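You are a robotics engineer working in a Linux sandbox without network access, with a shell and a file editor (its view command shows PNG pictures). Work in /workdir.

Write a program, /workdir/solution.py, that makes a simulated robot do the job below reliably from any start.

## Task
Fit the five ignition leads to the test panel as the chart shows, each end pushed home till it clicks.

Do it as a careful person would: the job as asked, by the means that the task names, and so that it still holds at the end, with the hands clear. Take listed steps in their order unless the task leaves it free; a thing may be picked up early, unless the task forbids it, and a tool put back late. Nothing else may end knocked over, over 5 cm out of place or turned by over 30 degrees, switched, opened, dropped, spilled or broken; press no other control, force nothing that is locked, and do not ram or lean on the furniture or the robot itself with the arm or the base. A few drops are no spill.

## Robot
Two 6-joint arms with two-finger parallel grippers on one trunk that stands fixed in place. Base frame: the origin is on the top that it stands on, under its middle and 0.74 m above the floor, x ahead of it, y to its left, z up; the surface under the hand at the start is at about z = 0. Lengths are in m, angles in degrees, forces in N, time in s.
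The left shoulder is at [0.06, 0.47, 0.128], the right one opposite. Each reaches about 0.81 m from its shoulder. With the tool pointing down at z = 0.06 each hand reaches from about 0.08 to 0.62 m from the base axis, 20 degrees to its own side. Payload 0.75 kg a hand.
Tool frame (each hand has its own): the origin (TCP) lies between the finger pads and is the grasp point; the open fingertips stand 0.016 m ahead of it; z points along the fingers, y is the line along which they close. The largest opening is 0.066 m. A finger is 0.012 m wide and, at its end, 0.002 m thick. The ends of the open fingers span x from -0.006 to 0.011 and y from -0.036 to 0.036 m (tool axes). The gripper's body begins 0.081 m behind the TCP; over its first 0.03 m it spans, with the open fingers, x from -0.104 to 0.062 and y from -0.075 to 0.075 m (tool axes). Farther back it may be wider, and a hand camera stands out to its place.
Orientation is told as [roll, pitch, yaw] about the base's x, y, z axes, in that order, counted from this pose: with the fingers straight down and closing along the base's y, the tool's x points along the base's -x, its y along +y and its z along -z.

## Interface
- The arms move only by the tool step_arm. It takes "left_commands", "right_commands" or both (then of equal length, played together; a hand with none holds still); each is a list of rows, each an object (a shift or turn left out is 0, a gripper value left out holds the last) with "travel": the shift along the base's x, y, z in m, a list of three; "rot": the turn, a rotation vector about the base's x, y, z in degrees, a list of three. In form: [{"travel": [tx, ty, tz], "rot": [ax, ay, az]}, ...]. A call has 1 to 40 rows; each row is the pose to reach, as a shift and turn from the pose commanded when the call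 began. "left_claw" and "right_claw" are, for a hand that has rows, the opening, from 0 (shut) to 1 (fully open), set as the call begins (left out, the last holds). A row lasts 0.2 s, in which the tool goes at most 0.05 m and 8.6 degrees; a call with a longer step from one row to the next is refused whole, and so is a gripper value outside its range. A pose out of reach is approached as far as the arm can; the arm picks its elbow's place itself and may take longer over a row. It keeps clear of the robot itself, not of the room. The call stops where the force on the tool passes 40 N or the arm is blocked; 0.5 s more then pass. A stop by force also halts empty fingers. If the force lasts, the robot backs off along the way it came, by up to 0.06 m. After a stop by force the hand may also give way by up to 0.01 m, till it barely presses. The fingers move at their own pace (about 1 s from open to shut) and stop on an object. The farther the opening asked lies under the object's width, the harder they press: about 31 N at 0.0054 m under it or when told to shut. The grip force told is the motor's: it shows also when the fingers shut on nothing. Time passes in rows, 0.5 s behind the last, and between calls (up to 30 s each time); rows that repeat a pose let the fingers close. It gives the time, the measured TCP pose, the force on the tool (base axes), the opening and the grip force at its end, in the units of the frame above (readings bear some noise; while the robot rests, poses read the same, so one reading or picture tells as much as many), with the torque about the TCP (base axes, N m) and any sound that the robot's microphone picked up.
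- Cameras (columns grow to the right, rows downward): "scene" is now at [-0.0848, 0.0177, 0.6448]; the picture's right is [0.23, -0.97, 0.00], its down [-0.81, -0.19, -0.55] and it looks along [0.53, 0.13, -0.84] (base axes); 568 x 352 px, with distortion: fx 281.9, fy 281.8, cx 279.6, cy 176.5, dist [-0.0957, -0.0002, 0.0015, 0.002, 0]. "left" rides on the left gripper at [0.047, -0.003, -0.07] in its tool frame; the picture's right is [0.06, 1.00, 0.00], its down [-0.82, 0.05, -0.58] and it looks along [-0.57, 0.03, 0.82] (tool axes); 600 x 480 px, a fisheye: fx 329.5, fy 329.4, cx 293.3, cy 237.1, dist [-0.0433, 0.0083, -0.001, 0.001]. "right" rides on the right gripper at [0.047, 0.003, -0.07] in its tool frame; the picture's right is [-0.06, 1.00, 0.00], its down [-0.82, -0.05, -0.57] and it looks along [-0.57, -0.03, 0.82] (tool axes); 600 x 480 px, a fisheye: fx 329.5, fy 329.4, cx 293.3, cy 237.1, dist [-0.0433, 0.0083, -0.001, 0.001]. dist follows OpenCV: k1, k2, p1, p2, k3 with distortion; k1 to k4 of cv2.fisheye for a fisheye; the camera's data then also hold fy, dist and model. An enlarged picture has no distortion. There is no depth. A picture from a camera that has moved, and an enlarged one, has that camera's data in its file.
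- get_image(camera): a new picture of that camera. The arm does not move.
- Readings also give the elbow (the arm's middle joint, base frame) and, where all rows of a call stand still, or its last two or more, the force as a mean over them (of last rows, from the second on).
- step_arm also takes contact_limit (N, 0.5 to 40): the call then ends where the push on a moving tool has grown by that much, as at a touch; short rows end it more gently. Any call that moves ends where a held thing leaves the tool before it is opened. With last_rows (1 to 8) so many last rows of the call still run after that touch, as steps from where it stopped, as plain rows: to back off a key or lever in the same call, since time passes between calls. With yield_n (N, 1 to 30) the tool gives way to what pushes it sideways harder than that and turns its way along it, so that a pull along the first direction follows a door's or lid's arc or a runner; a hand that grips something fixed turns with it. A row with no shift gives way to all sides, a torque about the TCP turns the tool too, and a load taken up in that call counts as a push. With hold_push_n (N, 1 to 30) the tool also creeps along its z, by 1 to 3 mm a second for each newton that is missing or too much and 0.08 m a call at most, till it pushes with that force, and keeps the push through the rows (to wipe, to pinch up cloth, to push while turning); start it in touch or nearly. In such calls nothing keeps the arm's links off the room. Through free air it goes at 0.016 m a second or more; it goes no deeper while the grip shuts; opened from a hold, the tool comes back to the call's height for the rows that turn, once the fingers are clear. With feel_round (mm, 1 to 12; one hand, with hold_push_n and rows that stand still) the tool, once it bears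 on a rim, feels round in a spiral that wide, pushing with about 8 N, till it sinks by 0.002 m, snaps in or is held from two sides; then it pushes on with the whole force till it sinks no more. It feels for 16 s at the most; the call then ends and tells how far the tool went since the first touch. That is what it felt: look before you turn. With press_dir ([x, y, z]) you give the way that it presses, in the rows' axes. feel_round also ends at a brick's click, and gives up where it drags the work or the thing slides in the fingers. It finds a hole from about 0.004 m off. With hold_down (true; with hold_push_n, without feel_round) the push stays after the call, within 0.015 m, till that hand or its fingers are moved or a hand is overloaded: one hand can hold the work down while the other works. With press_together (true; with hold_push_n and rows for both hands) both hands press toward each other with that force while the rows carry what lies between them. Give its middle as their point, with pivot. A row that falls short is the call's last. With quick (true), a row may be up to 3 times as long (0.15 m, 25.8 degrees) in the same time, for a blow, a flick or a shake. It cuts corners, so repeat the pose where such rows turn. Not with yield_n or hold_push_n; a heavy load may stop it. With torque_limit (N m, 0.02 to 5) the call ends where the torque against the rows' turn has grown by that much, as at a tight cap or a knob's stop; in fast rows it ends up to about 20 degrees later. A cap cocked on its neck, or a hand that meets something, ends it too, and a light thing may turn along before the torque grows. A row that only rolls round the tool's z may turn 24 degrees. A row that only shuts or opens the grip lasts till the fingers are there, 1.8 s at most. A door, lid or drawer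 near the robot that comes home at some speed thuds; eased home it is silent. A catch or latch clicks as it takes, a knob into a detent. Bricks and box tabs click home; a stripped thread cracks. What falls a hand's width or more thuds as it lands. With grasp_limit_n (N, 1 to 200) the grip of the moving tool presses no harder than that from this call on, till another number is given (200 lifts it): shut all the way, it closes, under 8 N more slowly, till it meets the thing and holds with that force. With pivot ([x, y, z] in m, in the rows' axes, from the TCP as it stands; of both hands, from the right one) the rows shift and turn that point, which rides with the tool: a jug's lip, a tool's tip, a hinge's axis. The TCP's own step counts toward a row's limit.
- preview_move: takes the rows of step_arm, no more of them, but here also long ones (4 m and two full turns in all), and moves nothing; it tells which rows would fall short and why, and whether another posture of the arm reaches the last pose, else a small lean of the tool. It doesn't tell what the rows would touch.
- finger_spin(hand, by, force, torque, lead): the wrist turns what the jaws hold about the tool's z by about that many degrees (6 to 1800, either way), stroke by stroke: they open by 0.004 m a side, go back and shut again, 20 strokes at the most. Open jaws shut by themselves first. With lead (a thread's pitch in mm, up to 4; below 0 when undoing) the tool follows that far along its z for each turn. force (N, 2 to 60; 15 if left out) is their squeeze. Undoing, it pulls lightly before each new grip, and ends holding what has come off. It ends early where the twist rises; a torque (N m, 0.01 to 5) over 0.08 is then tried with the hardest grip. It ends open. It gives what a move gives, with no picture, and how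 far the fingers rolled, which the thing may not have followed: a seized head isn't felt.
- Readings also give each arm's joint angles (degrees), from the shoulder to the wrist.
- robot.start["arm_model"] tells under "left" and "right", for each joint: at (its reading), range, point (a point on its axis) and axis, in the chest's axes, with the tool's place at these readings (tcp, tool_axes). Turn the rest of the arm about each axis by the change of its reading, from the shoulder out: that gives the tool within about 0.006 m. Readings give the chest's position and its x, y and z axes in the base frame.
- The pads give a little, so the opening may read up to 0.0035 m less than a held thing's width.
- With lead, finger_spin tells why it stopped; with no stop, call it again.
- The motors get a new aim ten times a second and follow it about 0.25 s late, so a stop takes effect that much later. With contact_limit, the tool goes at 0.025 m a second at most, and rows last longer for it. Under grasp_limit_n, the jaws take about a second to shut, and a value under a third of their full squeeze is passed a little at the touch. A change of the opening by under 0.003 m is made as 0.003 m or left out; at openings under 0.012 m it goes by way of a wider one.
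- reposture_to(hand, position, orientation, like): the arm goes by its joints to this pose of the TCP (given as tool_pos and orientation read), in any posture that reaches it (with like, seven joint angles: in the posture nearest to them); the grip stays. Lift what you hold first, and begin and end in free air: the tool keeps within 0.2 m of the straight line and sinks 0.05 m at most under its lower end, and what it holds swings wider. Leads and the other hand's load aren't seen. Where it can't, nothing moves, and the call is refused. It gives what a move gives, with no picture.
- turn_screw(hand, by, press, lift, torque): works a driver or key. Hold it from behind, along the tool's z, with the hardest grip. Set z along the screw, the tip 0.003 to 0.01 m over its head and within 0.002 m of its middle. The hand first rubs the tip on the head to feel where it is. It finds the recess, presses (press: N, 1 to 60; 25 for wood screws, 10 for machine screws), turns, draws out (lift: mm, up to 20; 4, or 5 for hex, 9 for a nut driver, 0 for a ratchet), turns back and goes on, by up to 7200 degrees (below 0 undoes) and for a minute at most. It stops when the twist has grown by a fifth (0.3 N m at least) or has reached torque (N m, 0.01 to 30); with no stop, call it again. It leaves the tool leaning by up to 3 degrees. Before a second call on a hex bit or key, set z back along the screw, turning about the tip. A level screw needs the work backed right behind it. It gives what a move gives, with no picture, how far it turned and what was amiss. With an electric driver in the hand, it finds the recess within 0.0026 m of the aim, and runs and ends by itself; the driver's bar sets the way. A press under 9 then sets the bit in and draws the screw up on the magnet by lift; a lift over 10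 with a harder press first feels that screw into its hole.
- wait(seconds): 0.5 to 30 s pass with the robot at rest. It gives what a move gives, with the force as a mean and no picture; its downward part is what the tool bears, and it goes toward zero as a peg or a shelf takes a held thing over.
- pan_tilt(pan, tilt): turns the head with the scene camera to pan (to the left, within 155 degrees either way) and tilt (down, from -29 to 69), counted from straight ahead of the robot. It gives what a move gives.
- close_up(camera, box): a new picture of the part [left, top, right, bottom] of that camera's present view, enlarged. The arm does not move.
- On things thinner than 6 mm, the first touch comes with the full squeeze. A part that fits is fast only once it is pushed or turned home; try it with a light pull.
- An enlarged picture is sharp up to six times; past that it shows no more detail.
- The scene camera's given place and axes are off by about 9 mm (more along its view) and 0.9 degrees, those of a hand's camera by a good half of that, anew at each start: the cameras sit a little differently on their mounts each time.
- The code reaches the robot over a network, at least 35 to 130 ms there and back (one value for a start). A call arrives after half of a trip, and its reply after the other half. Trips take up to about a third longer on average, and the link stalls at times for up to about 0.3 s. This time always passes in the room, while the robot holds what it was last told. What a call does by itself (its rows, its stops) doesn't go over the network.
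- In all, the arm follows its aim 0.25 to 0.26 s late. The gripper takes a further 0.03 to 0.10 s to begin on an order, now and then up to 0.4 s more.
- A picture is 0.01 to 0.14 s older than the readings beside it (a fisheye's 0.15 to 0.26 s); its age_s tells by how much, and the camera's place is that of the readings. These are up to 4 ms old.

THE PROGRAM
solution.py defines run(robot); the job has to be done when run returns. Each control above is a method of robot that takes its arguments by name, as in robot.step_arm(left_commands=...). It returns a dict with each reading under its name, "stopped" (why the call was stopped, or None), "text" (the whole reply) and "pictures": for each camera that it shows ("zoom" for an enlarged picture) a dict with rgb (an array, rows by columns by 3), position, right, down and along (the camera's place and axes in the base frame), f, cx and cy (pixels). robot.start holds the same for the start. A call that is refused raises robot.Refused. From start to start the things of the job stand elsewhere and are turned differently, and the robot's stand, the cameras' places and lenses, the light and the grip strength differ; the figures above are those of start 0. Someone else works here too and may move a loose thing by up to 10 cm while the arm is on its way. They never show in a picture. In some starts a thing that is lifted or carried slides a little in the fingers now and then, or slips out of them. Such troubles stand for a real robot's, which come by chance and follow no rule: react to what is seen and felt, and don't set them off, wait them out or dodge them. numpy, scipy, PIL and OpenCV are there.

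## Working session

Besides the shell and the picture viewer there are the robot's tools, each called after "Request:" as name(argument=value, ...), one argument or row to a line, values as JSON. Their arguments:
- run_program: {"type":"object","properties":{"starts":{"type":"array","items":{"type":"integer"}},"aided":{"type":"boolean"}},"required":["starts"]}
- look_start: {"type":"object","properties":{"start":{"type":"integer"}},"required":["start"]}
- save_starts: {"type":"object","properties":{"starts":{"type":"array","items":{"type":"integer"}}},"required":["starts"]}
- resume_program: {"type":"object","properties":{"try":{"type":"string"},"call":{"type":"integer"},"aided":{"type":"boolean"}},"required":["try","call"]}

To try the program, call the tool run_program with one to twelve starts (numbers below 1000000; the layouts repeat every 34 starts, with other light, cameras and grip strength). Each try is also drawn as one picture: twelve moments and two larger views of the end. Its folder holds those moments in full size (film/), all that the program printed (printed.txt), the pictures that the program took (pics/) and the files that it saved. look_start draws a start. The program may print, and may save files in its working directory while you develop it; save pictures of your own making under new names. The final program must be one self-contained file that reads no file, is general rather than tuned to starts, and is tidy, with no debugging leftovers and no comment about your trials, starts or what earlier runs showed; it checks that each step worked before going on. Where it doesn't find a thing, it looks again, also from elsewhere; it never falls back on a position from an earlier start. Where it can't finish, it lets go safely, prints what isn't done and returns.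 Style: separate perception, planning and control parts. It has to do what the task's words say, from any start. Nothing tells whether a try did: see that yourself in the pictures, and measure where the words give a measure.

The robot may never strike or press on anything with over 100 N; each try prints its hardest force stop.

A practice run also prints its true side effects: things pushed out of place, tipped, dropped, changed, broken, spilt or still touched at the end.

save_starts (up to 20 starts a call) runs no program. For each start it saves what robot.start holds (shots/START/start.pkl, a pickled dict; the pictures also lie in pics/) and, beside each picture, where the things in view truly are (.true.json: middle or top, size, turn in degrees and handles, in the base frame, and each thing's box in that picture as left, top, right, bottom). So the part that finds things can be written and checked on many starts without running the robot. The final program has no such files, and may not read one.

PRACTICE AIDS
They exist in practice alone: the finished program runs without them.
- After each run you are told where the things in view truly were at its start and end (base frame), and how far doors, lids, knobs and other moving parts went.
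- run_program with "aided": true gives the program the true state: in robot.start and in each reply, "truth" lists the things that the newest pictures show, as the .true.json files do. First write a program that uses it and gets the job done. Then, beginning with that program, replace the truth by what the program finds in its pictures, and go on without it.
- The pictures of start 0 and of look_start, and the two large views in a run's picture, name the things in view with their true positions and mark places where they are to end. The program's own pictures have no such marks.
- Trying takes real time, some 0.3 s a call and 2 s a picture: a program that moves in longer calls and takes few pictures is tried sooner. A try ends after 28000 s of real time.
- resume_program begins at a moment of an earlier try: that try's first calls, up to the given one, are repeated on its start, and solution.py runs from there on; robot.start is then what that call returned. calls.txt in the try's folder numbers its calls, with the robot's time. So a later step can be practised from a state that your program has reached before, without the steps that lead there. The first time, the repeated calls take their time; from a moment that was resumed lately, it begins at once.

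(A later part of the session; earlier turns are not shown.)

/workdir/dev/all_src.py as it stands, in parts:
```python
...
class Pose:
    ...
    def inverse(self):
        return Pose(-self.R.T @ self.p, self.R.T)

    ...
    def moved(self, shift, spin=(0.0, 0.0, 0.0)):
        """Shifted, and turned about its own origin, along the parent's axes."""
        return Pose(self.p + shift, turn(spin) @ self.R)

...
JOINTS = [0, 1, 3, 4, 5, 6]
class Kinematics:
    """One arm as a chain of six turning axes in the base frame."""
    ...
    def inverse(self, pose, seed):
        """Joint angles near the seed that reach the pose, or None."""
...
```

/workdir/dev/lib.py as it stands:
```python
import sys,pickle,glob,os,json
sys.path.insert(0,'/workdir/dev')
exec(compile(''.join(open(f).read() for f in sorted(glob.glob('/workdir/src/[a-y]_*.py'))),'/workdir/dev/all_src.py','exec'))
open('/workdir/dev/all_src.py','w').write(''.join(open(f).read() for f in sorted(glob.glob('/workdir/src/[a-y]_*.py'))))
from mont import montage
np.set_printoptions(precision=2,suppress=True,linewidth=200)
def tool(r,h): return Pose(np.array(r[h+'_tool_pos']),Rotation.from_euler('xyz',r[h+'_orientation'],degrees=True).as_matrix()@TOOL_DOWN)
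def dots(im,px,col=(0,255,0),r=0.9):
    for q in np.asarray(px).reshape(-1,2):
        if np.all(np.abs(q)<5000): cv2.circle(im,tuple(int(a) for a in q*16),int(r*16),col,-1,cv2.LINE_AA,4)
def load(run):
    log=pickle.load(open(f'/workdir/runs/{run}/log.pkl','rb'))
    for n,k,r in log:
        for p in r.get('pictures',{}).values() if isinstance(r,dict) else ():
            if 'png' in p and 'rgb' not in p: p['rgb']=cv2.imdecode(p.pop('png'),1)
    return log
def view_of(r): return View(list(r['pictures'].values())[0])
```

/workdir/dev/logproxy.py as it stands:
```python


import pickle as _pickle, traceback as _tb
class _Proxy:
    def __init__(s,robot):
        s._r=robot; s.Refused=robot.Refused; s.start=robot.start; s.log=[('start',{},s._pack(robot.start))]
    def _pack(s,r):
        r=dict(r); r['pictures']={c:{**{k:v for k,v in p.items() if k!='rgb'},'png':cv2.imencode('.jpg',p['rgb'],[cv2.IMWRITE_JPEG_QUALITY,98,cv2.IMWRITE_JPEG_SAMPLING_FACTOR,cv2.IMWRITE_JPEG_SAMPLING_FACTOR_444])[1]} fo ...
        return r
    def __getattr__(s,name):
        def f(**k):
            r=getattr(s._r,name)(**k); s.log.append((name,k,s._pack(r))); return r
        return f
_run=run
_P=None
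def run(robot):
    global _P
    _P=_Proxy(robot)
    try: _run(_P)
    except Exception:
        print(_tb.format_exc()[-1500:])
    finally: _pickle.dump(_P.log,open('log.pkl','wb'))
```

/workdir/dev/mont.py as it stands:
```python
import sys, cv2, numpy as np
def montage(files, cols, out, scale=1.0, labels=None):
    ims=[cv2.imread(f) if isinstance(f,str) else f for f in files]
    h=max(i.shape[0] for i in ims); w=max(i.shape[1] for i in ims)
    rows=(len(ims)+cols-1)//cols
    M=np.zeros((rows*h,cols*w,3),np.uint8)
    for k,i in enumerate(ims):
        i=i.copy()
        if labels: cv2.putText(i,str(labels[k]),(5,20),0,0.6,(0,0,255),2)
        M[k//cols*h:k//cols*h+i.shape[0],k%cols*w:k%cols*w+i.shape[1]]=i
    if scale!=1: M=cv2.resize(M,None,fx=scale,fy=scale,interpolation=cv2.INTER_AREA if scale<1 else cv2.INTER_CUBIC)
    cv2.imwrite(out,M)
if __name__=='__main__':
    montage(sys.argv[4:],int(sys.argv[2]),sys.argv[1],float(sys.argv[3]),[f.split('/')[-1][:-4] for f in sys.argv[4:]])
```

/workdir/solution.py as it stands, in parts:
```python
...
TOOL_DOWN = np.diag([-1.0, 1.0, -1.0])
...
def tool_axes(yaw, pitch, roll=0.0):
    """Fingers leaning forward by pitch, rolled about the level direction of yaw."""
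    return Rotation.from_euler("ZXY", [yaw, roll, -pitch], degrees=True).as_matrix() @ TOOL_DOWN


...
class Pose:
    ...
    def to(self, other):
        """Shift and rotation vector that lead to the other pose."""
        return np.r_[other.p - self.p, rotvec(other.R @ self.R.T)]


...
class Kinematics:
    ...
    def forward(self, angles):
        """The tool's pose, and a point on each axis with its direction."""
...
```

```bash
cd /workdir && python -c "import matplotlib; print(matplotlib.__version__)"; cat > dev/k5.py <<'E'
import sys; sys.path.insert(0,'/workdir/dev')
from lib import *
for st in (12,26):
    log=load(f'008_start{st}'); S=log[0][2]
    for h in('left','right'):
        K=Kinematics(S,h); cmd=tool(S,h); q=np.radians(S[h+'_joint angles'])[JOINTS]; print(st,h)
        for n,k,r in log:
            if n=='step_arm' and h+'_commands' in k:
                row=k[h+'_commands'][-1]; cmd=cmd.moved(row['travel'],np.radians(row['rot']))
                q2=K.inverse(tool(r,h),np.radians(r[h+'_joint angles'])[JOINTS]); qc=K.inverse(cmd,q2)
                if qc is None or 'out of reach' in r['text']: print('  unreachable'); break
                print('  moved',np.degrees(q2-q).round(0),' lag',np.degrees(qc-q2),' F',r[h+'_wrist_force'],'q',np.degrees(q2[1:3]).round(0)); q=q2
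E
python dev/k5.py
```

```text
12 left
  moved [-47. -42.  44.   1.  -2. -47.]  lag [ 0.92 -0.49  1.64 -0.72 -1.1   0.65]  F [3.6, -0.9, 2.7] q [-24. 101.]
  moved [ 74.  42. -18. -25. -37.  83.]  lag [-0.19  0.69 -1.28  0.21  0.19 -0.16]  F [-1.7, 6.4, -0.4] q [18. 82.]
  moved [-3.  3.  4. -1. -8.  1.]  lag [-0.16  0.6  -0.2   0.16  0.14 -0.1 ]  F [-0.8, -0.8, 2.1] q [21. 86.]
  moved [-1. -4.  7. -1.  6. -4.]  lag [-0.09 -0.8  -0.21  0.02  0.61  0.04]  F [1.2, -6.4, -0.5] q [17. 94.]
  moved [ 1.  4. -6.  0. -6.  4.]  lag [-0.01  0.71 -1.49  0.8   0.36 -0.05]  F [-1.7, 6.6, 0.7] q [21. 88.]
  moved [ 0.  2. -2. -0. -9.  5.]  lag [ 0.01  0.68 -1.2   0.5  -0.32 -0.12]  F [-1.8, 5.5, -0.2] q [23. 85.]
  moved [-0. -1.  2.  0.  8. -4.]  lag [-0.16 -0.53 -0.85  0.68  0.75 -0.57]  F [2.8, -8.0, -0.8] q [22. 87.]
  moved [  3. -24.  43. -27. -22.  -1.]  lag [ 0.45  0.46 -0.68 -0.28  0.47  0.54]  F [1.3, -5.2, -0.8] q [ -2. 129.]
  moved [ -9.  -7. -19.  46.  30. -57.]  lag [ 0.05 -0.09 -0.83 -0.3   0.05  0.16]  F [-0.7, 0.6, -3.2] q [ -9. 111.]
  moved [ 24.  46. -38. -37.  19.  80.]  lag [-0.29  0.8  -1.87  0.33  0.31  0.29]  F [1.1, 7.6, -0.4] q [37. 73.]
  moved [-23. -39.  27.  25.  -9. -38.]  lag [-0.42 -0.69  0.75  0.41 -0.36 -0.1 ]  F [2.8, -6.7, 0.9] q [ -2. 100.]
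  moved [-14. -20.  37.   0. -22. -13.]  lag [-0.74  1.01  0.23  0.17 -1.23 -0.19]  F [1.3, -4.4, 0.8] q [-22. 137.]
  moved [ -0.   5.   6.  -4. -12.   6.]  lag [-0.45  2.27 -0.28 -0.39 -1.08  0.4 ]  F [0.1, -0.5, 3.2] q [-17. 143.]
  moved [-0. -7. -7.  5. 15. -8.]  lag [-0.3   1.31 -1.34  0.07 -0.25  0.33]  F [-0.1, -0.1, -3.5] q [-25. 136.]
  moved [ 7.  9. -4. -1. -5.  4.]  lag [ 0.25  1.59 -1.41 -0.23 -0.11  0.52]  F [-1.2, 3.8, -0.1] q [-16. 132.]
  moved [ -0.   6.   4.  -4. -10.   6.]  lag [ 0.32  1.85 -0.39 -0.31 -0.33  0.74]  F [0.6, -0.6, 3.5] q [-10. 137.]
  moved [ 0. -6. -7.  4. 14. -7.]  lag [ 0.11  0.41 -1.18  0.22  0.45  0.06]  F [0.0, -0.7, -4.0] q [-16. 130.]
  moved [-18.  10.  -7.  -1.  -3.   4.]  lag [ 0.07  1.15 -1.2  -0.09  0.21  0.3 ]  F [-2.7, 2.8, -0.5] q [ -6. 123.]
  moved [ 0.  5.  4. -4. -9.  5.]  lag [ 0.05  1.38 -0.32  0.11 -0.28 -0.01]  F [1.9, -0.5, 2.0] q [ -1. 127.]
  moved [ 0. -6. -6.  4. 13. -7.]  lag [ 0.01  0.15 -1.17  0.22  0.33  0.26]  F [0.2, -0.2, -3.0] q [ -7. 120.]
  moved [-40. -18. -18.  20.  46. -58.]  lag [ 0.93 -0.15  0.14 -0.55 -0.46  0.61]  F [-0.5, -1.1, -3.4] q [-25. 102.]
12 right
  moved [-56. -34.  38.   1.  -5. -55.]  lag [ 0.77 -0.28  1.01 -0.51 -0.7   0.85]  F [3.1, 0.6, 2.4] q [-25. 101.]
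  moved [ 69.  19.   8. -25. -42.  80.]  lag [ 0.25  0.68 -0.95 -0.17  0.03  0.66]  F [-2.1, -4.2, -1.8] q [ -5. 110.]
  moved [ -3.   4.   5.  -2. -10.   1.]  lag [ 0.12  1.05 -0.51 -0.21  0.25  0.65]  F [0.1, -0.4, 2.5] q [ -1. 114.]
  moved [-2. -4.  5. -1.  8. -5.]  lag [-0.01  0.14 -0.4  -0.09  0.45  0.02]  F [2.3, 5.6, 0.1] q [ -5. 120.]
  moved [ 1.  4. -4.  1. -8.  5.]  lag [ 0.3   1.25 -1.71  0.12  0.35  0.53]  F [-2.6, -5.0, -1.3] q [ -2. 116.]
  moved [ 1.  3. -1. -0. -9.  6.]  lag [ 0.09  0.94 -1.35  0.   -0.27  0.18]  F [-1.7, -4.4, -0.8] q [  1. 114.]
  moved [-0. -1. -0.  0.  9. -5.]  lag [-0.14 -0.08 -0.34  0.1   0.28  0.05]  F [1.9, 5.8, -1.1] q [ -0. 114.]
  moved [ -0. -28.  35. -19. -16. -14.]  lag [ 1.16  0.77  0.07 -1.86  0.34  2.52]  F [0.8, 3.5, 0.4] q [-28. 149.]
  moved [-14.  -4. -23.  41.  36. -56.]  lag [ 0.61  0.82 -0.8  -0.57  0.04  0.67]  F [-1.8, -3.1, -3.1] q [-32. 126.]
  moved [ 38.  46. -19. -41.   6. 103.]  lag [-0.25  1.11 -1.33  0.3  -0.    0.39]  F [1.0, -5.8, -0.6] q [ 13. 108.]
  moved [-24. -16.  -6.  26.  -2. -47.]  lag [-0.45 -0.13 -0.99  0.24 -0.07 -0.18]  F [0.2, 0.9, -3.7] q [ -3. 102.]
  moved [-62. -12.  29.   4. -27. -28.]  lag [ 0.07  1.4  -0.18 -0.5  -0.45  0.64]  F [0.3, 0.6, 1.8] q [-15. 131.]
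  moved [ -0.   6.   5.  -3. -11.   4.]  lag [ 0.39  1.67 -0.2  -1.11 -0.58  1.73]  F [0.9, 0.4, 3.2] q [ -9. 136.]
  moved [ 0. -6. -7.  4. 15. -5.]  lag [ 0.18  0.29 -0.83 -0.34 -0.25  0.46]  F [0.2, -1.1, -4.1] q [-16. 129.]
  moved [ 6.  5. -1. -4. -1. 13.]  lag [ 0.54  1.36 -1.05 -0.66 -0.32  1.38]  F [-4.4, 0.0, -0.3] q [-11. 127.]
  moved [  0.   6.   4.  -4. -11.   6.]  lag [ 0.43  1.32 -0.42 -0.49  0.16  0.91]  F [0.8, -0.4, 2.1] q [ -5. 132.]
  moved [ 0. -6. -7.  4. 14. -7.]  lag [ 0.4   0.1  -1.21 -0.15  0.64  0.47]  F [0.6, 0.1, -4.0] q [-11. 125.]
  moved [-10. -13. -23.  19.  49. -52.]  lag [ 1.71 -0.49  0.09 -0.88 -0.54  1.31]  F [0.3, 0.4, -3.1] q [-24. 102.]
26 left
  moved [-45. -28.  25.   1.   2. -44.]  lag [ 0.15 -0.39  0.6  -0.51 -0.17  0.04]  F [4.6, -0.9, 2.5] q [-24. 102.]
  moved [ 69.  35.  -8. -25. -40.  80.]  lag [-0.15  0.14 -0.56  0.45 -0.12 -0.15]  F [-0.6, 6.1, -1.0] q [10. 94.]
  moved [-3.  4.  4. -2. -9.  2.]  lag [-0.19  0.26 -0.32  0.66  0.31 -0.46]  F [0.6, -0.3, 3.7] q [14. 98.]
  moved [-1. -4.  7. -1.  6. -4.]  lag [-0.29 -0.78 -0.43  0.34  0.97 -0.46]  F [1.8, -6.4, -0.9] q [ 10. 104.]
  moved [ 1.  3. -6.  1. -6.  4.]  lag [-0.07  0.65 -1.26  0.87  0.01 -0.13]  F [-2.0, 5.4, 0.5] q [14. 99.]
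  moved [ 0.  3. -2.  0. -9.  5.]  lag [ 0.1   0.22 -0.81  0.47 -0.31 -0.09]  F [-1.4, 5.7, 0.3] q [16. 97.]
  moved [-0. -1.  1.  0.  8. -4.]  lag [-0.2  -1.03 -0.28  0.47  0.69 -0.71]  F [2.8, -6.2, -1.1] q [15. 98.]
  moved [  1. -24.  39. -28. -21.  -3.]  lag [ 0.22 -0.28  0.17 -0.62  0.12  0.96]  F [1.3, -4.3, -1.3] q [ -9. 137.]
  moved [-11.  -7. -20.  49.  33. -61.]  lag [ 0.24 -0.23 -0.76 -0.55  0.46  0.86]  F [-0.2, -1.0, -2.8] q [-16. 118.]
  moved [ 29.  43. -28. -40.  13.  93.]  lag [-0.22  0.86 -1.87  0.37  0.7  -0.3 ]  F [0.1, 6.4, 1.0] q [27. 89.]
  moved [-21. -30.  12.  26.  -4. -43.]  lag [-0.2  -0.11 -0.52  0.39  0.59 -0.02]  F [2.4, -6.4, 0.6] q [ -3. 101.]
  moved [-3.  2. 14. -2. -5. 36.]  lag [-0.77  0.88 -0.08  0.73 -0.62 -0.33]  F [-0.6, 0.5, 2.2] q [ -1. 116.]
  moved [-0.  5.  5. -2. -9.  4.]  lag [-0.57  1.12 -0.67  0.81 -0.35 -0.58]  F [0.7, -0.6, 2.1] q [  4. 121.]
  moved [ 0. -5. -7.  2. 12. -5.]  lag [-0.66 -0.22 -1.17  0.92  0.01 -0.71]  F [0.4, -1.2, -3.6] q [ -1. 115.]
  moved [-1.  7. -6.  0. -1.  2.]  lag [-0.47  0.88 -0.92  0.72 -0.71 -0.11]  F [-3.1, 3.9, 0.1] q [  5. 109.]
  moved [-0.  4.  4. -1. -8.  4.]  lag [-0.42  0.94 -0.2   0.44 -0.76 -0.34]  F [-0.3, -0.9, 3.2] q [ 10. 113.]
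  moved [ 0. -5. -6.  1. 11. -5.]  lag [-0.48 -0.16 -1.48  0.84  0.12 -0.58]  F [1.1, -1.5, -4.1] q [  5. 107.]
  moved [ -51.   -2.    4.   28.  -29. -127.]  lag [ 0.48  0.82 -0.82 -0.93 -0.52  0.91]  F [-4.1, 1.9, -1.3] q [  3. 111.]
  moved [ 0.  5.  4.  2. -9. -2.]  lag [ 0.47  0.92 -0.04 -1.24 -1.05  1.36]  F [-0.2, -0.1, 2.2] q [  8. 115.]
  moved [-0. -5. -6. -1. 12.  2.]  lag [ 0.56 -0.48 -1.1  -1.44 -0.19  1.48]  F [1.4, -0.5, -3.8] q [  3. 109.]
  moved [ 7. -0.  3. -3. -4.  8.]  lag [ 0.68 -0.04 -0.2  -1.52 -0.64  1.62]  F [4.3, -1.6, 0.8] q [  3. 112.]
  moved [  0.   4.   5.   0. -10.  -1.]  lag [ 0.46  0.78 -0.5  -1.35 -0.22  1.33]  F [0.1, 0.9, 0.9] q [  7. 117.]
  moved [ 0. -5. -6. -1. 13.  1.]  lag [ 0.39 -0.73 -1.   -1.35  0.16  1.14]  F [1.4, -0.4, -4.0] q [  2. 111.]
  moved [-17. -27.  -8.  -3.  54.  14.]  lag [ 0.46  0.01 -0.56 -0.76  0.01  0.5 ]  F [0.4, 0.0, -2.6] q [-25. 103.]
26 right
  moved [-57. -48.  53.   1.  -6. -56.]  lag [ 0.7  -0.71  1.32 -0.72 -0.55  0.43]  F [5.1, 0.7, 4.1] q [-24. 101.]
  moved [ 69.  28.  -3. -25. -40.  79.]  lag [ 0.14  0.88 -1.14 -0.03  0.21  0.34]  F [-1.7, -3.8, -0.6] q [ 4. 99.]
  moved [-3.  3.  4. -1. -9.  1.]  lag [ 0.14  1.25 -0.61 -0.08  0.3   0.46]  F [-0.2, 0.8, 2.2] q [  7. 103.]
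  moved [-1. -4.  6. -1.  7. -5.]  lag [-0.12  0.16 -0.48 -0.28  0.38  0.53]  F [2.0, 5.9, -1.8] q [  4. 109.]
  moved [ 1.  4. -5.  1. -7.  5.]  lag [-0.1   1.05 -1.3   0.42 -0.12  0.02]  F [-2.1, -4.9, -0.3] q [  8. 104.]
  moved [ 0.  2. -1.  0. -9.  5.]  lag [-0.08  1.05 -1.33  0.22 -0.3  -0.14]  F [-1.8, -6.5, -0.8] q [ 10. 102.]
  moved [-1. -1.  1.  0.  9. -5.]  lag [-0.02 -0.16 -0.68  0.18  0.39  0.15]  F [1.3, 4.9, -2.2] q [  9. 103.]
  moved [  0. -26.  37. -22. -20. -10.]  lag [ 0.6   0.86  0.24 -2.65  0.03  3.04]  F [1.1, 3.7, 0.2] q [-17. 140.]
  moved [-12.  -5. -22.  43.  36. -55.]  lag [ 0.76  0.87 -0.37 -1.13 -0.44  1.17]  F [-2.5, -3.5, -3.6] q [-22. 119.]
  moved [ 32.  43. -23. -41.   9.  96.]  lag [-0.04  1.44 -2.12  0.41  0.87  0.13]  F [1.0, -5.9, -0.5] q [21. 96.]
  moved [-22. -23.   5.  26.  -3. -43.]  lag [-0.01 -0.42 -0.33  0.33  0.24  0.41]  F [0.1, 0.3, -2.7] q [ -2. 101.]
  moved [-39.   1.  15.   3. -24. -21.]  lag [ 0.15  1.49 -0.38 -0.53 -0.14  0.73]  F [0.4, -0.2, 3.3] q [ -1. 116.]
  moved [-0.  5.  5. -2. -9.  3.]  lag [ 0.57  1.54 -0.21 -1.12 -0.12  1.86]  F [0.4, 0.2, 3.2] q [  4. 121.]
  moved [-0. -5. -6.  3. 12. -5.]  lag [ 0.57  0.09 -0.9  -0.56  0.25  1.15]  F [0.9, -0.3, -4.3] q [ -2. 114.]
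  moved [-6. -3.  7.  1. -5. -5.]  lag [ 0.54  0.4  -0.06 -0.88 -0.56  1.35]  F [4.6, 3.5, -0.1] q [ -5. 121.]
  moved [ -0.   4.   5.  -2. -10.   3.]  lag [ 0.86  1.83 -0.21 -1.72 -0.6   2.65]  F [0.5, 0.5, 2.3] q [ -1. 126.]
  moved [ 0. -6. -6.  3. 13. -4.]  lag [ 0.71  0.6  -1.   -0.72 -0.11  1.22]  F [0.3, -0.4, -3.2] q [ -7. 120.]
  moved [-19. -18. -18.  15.  51. -39.]  lag [ 0.78 -0.48  0.92 -0.98 -1.07  0.45]  F [1.9, 0.6, -4.3] q [-24. 102.]Traceback (most recent call last):
  File "<string>", line 1, in <module>
    import matplotlib; print(matplotlib.__version__)
    ^^^^^^^^^^^^^^^^^
ModuleNotFoundError: No module named 'matplotlib'
```

```bash
cd /workdir && python - <<'E'
import sys; sys.path.insert(0,'/workdir/dev')
from lib import *
log=load('008_start12')
print(log[0][2]['text'][:1500]); print('-----')
print(log[8][2]['text'][:1500]); print('-----'); print({k:v for k,v in log[8][2].items() if k not in('text','truth')})
print(log[9][2]['text'][:1500]); print({k:v for k,v in log[9][2]['pictures']['zoom'].items() if k!='rgb'})
for st in range(0,34,3):
    S=pickle.load(open(f'shots/{st}/start.pkl','rb')); print(S['left_tool_pos'],S['left_orientation'],S['right_tool_pos'],S['right_orientation'])
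E
cat runs/008_start12/calls.txt | head -20
```

```text
clock: 0.0
left_tool_pos: [0.3285, 0.1284, 0.2734]
left_orientation: [0.8, 0.6, -0.3]
left_wrist_force: [0.4, -0.4, -0.1]
left_ft_torque: [0.0, -0.02, -0.01]
left_opening: 0.0659
left_finger_force: 0.1
left_joint angles: [51.8, 17.8, 0.0, 57.2, 0.0, 106.0, 51.5]
left_elbow: [0.1521, 0.3531, 0.3951]
right_tool_pos: [0.2556, -0.1331, 0.3058]
right_orientation: [-0.8, 0.4, 0.3]
right_wrist_force: [0.2, -1.0, 0.8]
right_ft_torque: [0.0, 0.02, 0.0]
right_opening: 0.0659
right_finger_force: 0.1
right_joint angles: [59.9, 9.2, 0.0, 63.1, -0.1, 108.6, 59.5]
right_elbow: [0.114, -0.378, 0.415]
chest position: [-0.0, 0.0003, 0.128]
chest axes: [[1.0, 0.0, 0.0], [0.0, 1.0, 0.0], [0.0, 0.0, 1.0]]
head pan, tilt: [-8.5, 61.1]
-----
clock: 8.2
left_tool_pos: [0.2372, 0.0056, 0.1627]
left_orientation: [-10.6, -24.7, 4.3]
left_wrist_force: [-1.7, 6.4, -0.4]
left_ft_torque: [0.08, 0.06, 0.06]
left_opening: 0.0329
left_finger_force: 0.0
left_joint angles: [77.9, 17.8, 0.0, 82.6, -24.6, 66.7, 87.1]
left_elbow: [0.0912, 0.3251, 0.395]
right_tool_pos: [0.2807, -0.4511, 0.2941]
right_orientation: [0.7, 0.0, 0.1]
right_wrist_force: [3.8, 0.6, 2.4]
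right_ft_torque: [-0.06, -0.09, -0.05]
right_opening: 0.0329
right_finger_force: 0.1
right_joint angles: [4.3, -24.6, 0.0, 101.4, 0.7, 103.2, 4.3]
right_elbow: [-0.0099, -0.4749, 0.4259]
left joints allow a turn about the tool's z of: [260.0, -80.0]
chest position: [-0.0, 0.0003, 0.128]
chest axes: [[1.0, 0.0, 0.0], [0.0, 1.0, 0.0], [0.0, 0.0, 1.0]]
head pan, tilt: [0.1, 58.0]
-----
{'stopped': None, 'clock': 8.2, 'left_tool_pos': [0.2372, 0.0056, 0.1627], 'left_orientation': [-10.6, -24.7, 4.3], 'left_wrist_force': [-1.7, 6.4, -0.4], 'left_ft_torque': [0.08, 0.06, 0.06], 'left_opening': 0.0329, 'left_finger_force': 0.0, 'left_joint angles': [77.9, 17.8, 0.0, 82.6, -24.6, 66.7, 87.1], 'left_elbow': [0.0912, 0.3251, 0.395], 'right_tool_pos': [0.2807, -0.4511, 0.2941], 'right_orientation': [0.7, 0.0, 0.1], 'right_wrist_force': [3.8, 0.6, 2.4], 'right_ft_torque': [-0.06, -0.09, -0.05], 'right_opening': 0.0329, 'right_finger_force': 0.1, 'right_joint angles': [4.3, -24.6, 0.0, 101.4, 0.7, 103.2, 4.3], 'right_elbow': [-0.0099, -0.4749, 0.4259], "left joints allow a turn about the tool's z of": [260.0, -80.0], 'chest position': [-0.0, 0.0003, 0.128], 'chest axes': [[1.0, 0.0, 0.0], [0.0, 1.0, 0.0], [0.0, 0.0, 1.0]], 'head pan, tilt': [0.1, 58.0], 'pictures': {}}
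1.04 times; it has an f, cx and cy of its own
{'position': array([0.16, 0.01, 0.21]), 'right': array([-0.05,  0.98, -0.19]), 'down': array([0.5 , 0.19, 0.85]), 'along': array([ 0.87, -0.05, -0.5 ]), 'f': 341.9, 'cx': 285.1, 'cy': 398.2, 'age_s': 0.177}
[0.3145, 0.1609, 0.2739] [0.7, 0.6, -0.2] [0.3207, -0.1456, 0.2738] [-0.7, 0.4, 0.4]
[0.325, 0.1376, 0.2731] [0.8, 0.6, -0.2] [0.317, -0.1546, 0.274] [-0.7, 0.6, 0.3]
[0.2914, 0.2, 0.2748] [0.6, 0.6, -0.1] [0.3005, -0.4699, 0.3243] [0.1, 0.8, -0.1]
[0.3067, 0.1757, 0.2747] [0.7, 0.5, -0.2] [0.2659, -0.1108, 0.3012] [-0.8, 0.5, 0.4]
[0.3285, 0.1284, 0.2734] [0.8, 0.6, -0.3] [0.2556, -0.1331, 0.3058] [-0.8, 0.4, 0.3]
[0.2721, 0.2263, 0.326] [0.6, 0.5, -0.1] [0.3004, -0.4701, 0.3242] [-0.2, 0.8, 0.2]
[0.311, 0.1667, 0.2737] [0.7, 0.6, -0.1] [0.2836, -0.0528, 0.2736] [-0.8, 0.6, 0.3]
[0.3239, 0.3027, 0.2745] [0.4, 0.8, -0.1] [0.2827, -0.0576, 0.2729] [-0.9, 0.5, 0.3]
[0.3101, 0.1695, 0.3086] [0.7, 0.5, -0.1] [0.2736, -0.0913, 0.2936] [-0.8, 0.4, 0.2]
[0.374, 0.2978, 0.2745] [0.5, 0.7, -0.1] [0.3004, -0.4701, 0.3245] [-0.1, 0.7, 0.2]
[0.3122, 0.1657, 0.274] [0.7, 0.5, -0.1] [0.3245, -0.138, 0.2735] [-0.6, 0.6, 0.3]
[0.2724, 0.2263, 0.3083] [0.6, 0.4, -0.1] [0.2852, -0.0434, 0.2762] [-0.6, 0.3, 0.3]
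1 2.6 s step_arm
2 3.9 s pan_tilt
3 4.1 s get_image
4 4.3 s close_up
5 4.6 s close_up
6 4.8 s close_up
7 4.9 s close_up
8 8.2 s step_arm
9 8.3 s close_up
10 9.6 s step_arm
11 9.7 s close_up
12 11.0 s step_arm
13 11.1 s close_up
14 12.4 s step_arm
15 12.5 s close_up
16 13.8 s step_arm
17 13.9 s close_up
18 15.2 s step_arm
19 15.3 s close_up
20 17.2 s step_arm
```

```bash
cd /workdir && cat > dev/e6.py <<'E'
def ori(o): return Rotation.from_euler('xyz',o,degrees=True).as_matrix()@TOOL_DOWN
def eul(R): return list(Rotation.from_matrix(R@TOOL_DOWN.T).as_euler('xyz',degrees=True))
def run(robot):
    rng=np.random.default_rng(0); H=('left','right'); K={h:Kinematics(robot.start,h) for h in H}
    base={'left':Pose(np.array([0.33,0.14,0.2]),tool_axes(0,25,-10)),'right':Pose(np.array([0.33,-0.14,0.2]),tool_axes(0,25,10))}
    cmd={}; rec=[]
    def rd(r,h): return Pose(np.array(r[h+'_tool_pos']),ori(r[h+'_orientation']))
    for h in H:
        r=robot.reposture_to(hand=h,position=list(base[h].p),orientation=eul(base[h].R)); cmd[h]=base[h]; print(r['text'][-600:] if h=='left' else '')
    qb={h:K[h].inverse(base[h],np.radians(r[h+'_joint angles'])[JOINTS]) for h in H}
    def play(paths,tag):
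        k={}
        for h in H:
            k[h+'_commands']=[{'travel':list(cmd[h].to(p)[:3]),'rot':list(np.degrees(cmd[h].to(p)[3:]))} for p in paths[h]]; cmd[h]=paths[h][-1]
        r=robot.step_arm(**k); rec.append((tag,{h:((cmd[h].p,cmd[h].R),(rd(r,h).p,rd(r,h).R),r[h+'_joint angles'],r[h+'_wrist_force']) for h in H})); return r
    for i in range(6):
        for s in list(range(0,6))+list(range(6,-6,-1))+list(range(-6,1)):
            if i: continue
            play({h:[K[h].forward(qb[h]+np.radians(0.3*s*np.array([1,1,-1,1,1,1])))[0]]*2 for h in H},'ramp')
    q={h:qb[h].copy() for h in H}
    for i in range(40):
        for h in H: q[h]=qb[h]+0.7*(q[h]-qb[h])+np.radians(rng.normal(0,1,6))*rng.choice([0.3,1,1.5])
        play({h:[K[h].forward(q[h])[0]]*2 for h in H},'rand')
        if i%10==0: play({h:[cmd[h]]*3 for h in H},'hold')
    for n,rep in((8,1),(14,1),(8,2)):
      for i in range(5):
        for h in H: q[h]=qb[h]+np.radians(rng.normal(0,0.5,6))
        amp=np.repeat(np.linspace(1.3,0,n+1)*(-1)**np.arange(n+1),rep)
        play({h:[K[h].forward(q[h]+np.radians(a)*np.array([0.6,1,-1,0.6,0.6,0.6]))[0] for a in amp] for h in H},f'dith{n}_{rep}')
    import pickle; pickle.dump(rec,open('rec.pkl','wb'))
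E
cat src/[a-f]_*.py dev/e6.py dev/logproxy.py > solution.py
```

```text
(no output)
```

Request:
run_program(
  starts=[12,27],
  aided=true,
)

```text
start 12: the program ran to its end; ended at 130 s after 86 calls; force stops 0; side effects: none; picture: runs/009_start12/film.png
truly, at the start (base frame, m): orange plug lead middle [0.344, 0.196, 0.003]; orange tower plug middle [0.467, 0.223, 0.008], turned -96.0 degrees; spark plug boot middle [0.462, 0.181, 0.009], turned -96.0 degrees; orange plug lead middle [0.136, 0.277, 0.005]; orange tower plug middle [0.26, 0.287, 0.008], turned -95.0 degrees; spark plug boot middle [0.252, 0.232, 0.009], turned -101.0 degrees; orange plug lead middle [0.235, 0.229, 0.003]; orange tower plug middle [0.35, 0.271, 0.008], turned -81.0 degrees; spark plug boot middle [0.358, 0.229, 0.009], turned -80.0 degrees; orange plug lead middle [0.281, -0.4, 0.009]; orange tower plug middle [0.38, -0.474, 0.008], turned 61.0 degrees; spark plug boot middle [0.392, -0.447, 0.008], turned 56.0 degrees; grey coil lead middle [0.294, -0.338, 0.003]; grey tower plug middle [0.407, -0.299, 0.008], turned -80.0 degrees; grey tower plug middle [0.412, -0.321, 0.008], turned -73.0 degrees
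truly, at the end (base frame, m): orange plug lead middle [0.344, 0.196, 0.003]; orange tower plug middle [0.467, 0.223, 0.008], turned -96.0 degrees; spark plug boot middle [0.462, 0.181, 0.009], turned -96.0 degrees; orange plug lead middle [0.136, 0.277, 0.005]; orange tower plug middle [0.26, 0.287, 0.008], turned -95.0 degrees; spark plug boot middle [0.252, 0.232, 0.009], turned -101.0 degrees; orange plug lead middle [0.235, 0.229, 0.003]; orange tower plug middle [0.35, 0.271, 0.008], turned -81.0 degrees; spark plug boot middle [0.358, 0.229, 0.009], turned -80.0 degrees; orange plug lead middle [0.281, -0.4, 0.009]; orange tower plug middle [0.38, -0.474, 0.008], turned 61.0 degrees; spark plug boot middle [0.392, -0.447, 0.008], turned 56.0 degrees; grey coil lead middle [0.294, -0.338, 0.003]; grey tower plug middle [0.407, -0.299, 0.008], turned -80.0 degrees; grey tower plug middle [0.412, -0.321, 0.008], turned -73.0 degrees
eft_ft_torque: [0.06, 0.14, 0.08]
left_opening: 0.0659
left_finger_force: 0.0
left_joint angles: [57.9, 0.8, 0.0, 100.3, -18.1, 60.2, 66.3]
left_elbow: [0.0939, 0.4161, 0.4271]
right_tool_pos: [0.2556, -0.1331, 0.3058]
right_orientation: [-0.8, 0.4, 0.3]
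right_wrist_force: [0.8, 1.0, 2.1]
right_ft_torque: [-0.09, 0.1, 0.02]
right_opening: 0.0659
right_finger_force: 0.1
right_joint angles: [59.9, 9.2, 0.0, 63.1, -0.1, 108.6, 59.5]
right_elbow: [0.114, -0.378, 0.415]
chest position: [-0.0, 0.0003, 0.128]
chest axes: [[1.0, 0.0, 0.0], [0.0, 1.0, 0.0], [0.0, 0.0, 1.0]]
head pan, tilt: [-8.5, 61.1]

start 27: the program ran to its end; ended at 126 s after 86 calls; force stops 0; side effects: none; picture: runs/009_start27/film.png
truly, at the start (base frame, m): orange plug lead middle [0.332, 0.318, 0.006]; orange tower plug middle [0.453, 0.289, 0.007], turned -113.0 degrees; spark plug boot middle [0.427, 0.239, 0.011], turned -120.0 degrees; orange plug lead middle [0.333, 0.305, 0.01]; orange tower plug middle [0.394, 0.407, 0.014], turned 154.0 degrees; spark plug boot middle [0.442, 0.35, 0.009], turned 108.0 degrees; orange plug lead middle [0.393, 0.429, 0.003]; orange tower plug middle [0.495, 0.497, 0.008], turned -66.0 degrees; spark plug boot middle [0.512, 0.459, 0.009], turned -66.0 degrees; orange plug lead middle [0.18, -0.245, 0.003]; orange tower plug middle [0.294, -0.291, 0.008], turned -122.0 degrees; spark plug boot middle [0.271, -0.327, 0.009], turned -122.0 degrees; grey coil lead middle [0.389, -0.253, 0.003]; grey tower plug middle [0.496, -0.197, 0.008], turned -73.0 degrees; grey tower plug middle [0.509, -0.237, 0.008], turned -73.0 degrees; short shaft middle [0.32, -0.667, 0.046], turned -90.0 degrees
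truly, at the end (base frame, m): orange plug lead middle [0.332, 0.318, 0.006]; orange tower plug middle [0.453, 0.289, 0.007], turned -113.0 degrees; spark plug boot middle [0.427, 0.239, 0.011], turned -120.0 degrees; orange plug lead middle [0.333, 0.305, 0.01]; orange tower plug middle [0.394, 0.407, 0.014], turned 154.0 degrees; spark plug boot middle [0.442, 0.35, 0.009], turned 108.0 degrees; orange plug lead middle [0.393, 0.429, 0.003]; orange tower plug middle [0.495, 0.497, 0.008], turned -66.0 degrees; spark plug boot middle [0.512, 0.459, 0.009], turned -66.0 degrees; orange plug lead middle [0.18, -0.245, 0.003]; orange tower plug middle [0.294, -0.291, 0.008], turned -122.0 degrees; spark plug boot middle [0.271, -0.327, 0.009], turned -122.0 degrees; grey coil lead middle [0.389, -0.253, 0.003]; grey tower plug middle [0.496, -0.197, 0.008], turned -73.0 degrees; grey tower plug middle [0.509, -0.237, 0.008], turned -73.0 degrees
t_torque: [0.08, 0.13, 0.06]
left_opening: 0.0661
left_finger_force: 0.0
left_joint angles: [58.1, 0.8, 0.0, 100.3, -18.3, 60.4, 66.8]
left_elbow: [0.094, 0.416, 0.427]
right_tool_pos: [0.3004, -0.4701, 0.3246]
right_orientation: [-0.1, 0.7, 0.2]
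right_wrist_force: [-1.7, -0.2, -1.6]
right_ft_torque: [-0.04, -0.16, -0.02]
right_opening: 0.0661
right_finger_force: 0.0
right_joint angles: [0.1, -19.1, 0.0, 91.0, -0.1, 108.9, -0.2]
right_elbow: [0.0179, -0.47, 0.431]
chest position: [0.0002, 0.0002, 0.128]
chest axes: [[1.0, 0.0, 0.0], [0.0, 1.0, 0.0], [0.0, 0.0, 1.0]]
head pan, tilt: [8.2, 52.9]
```

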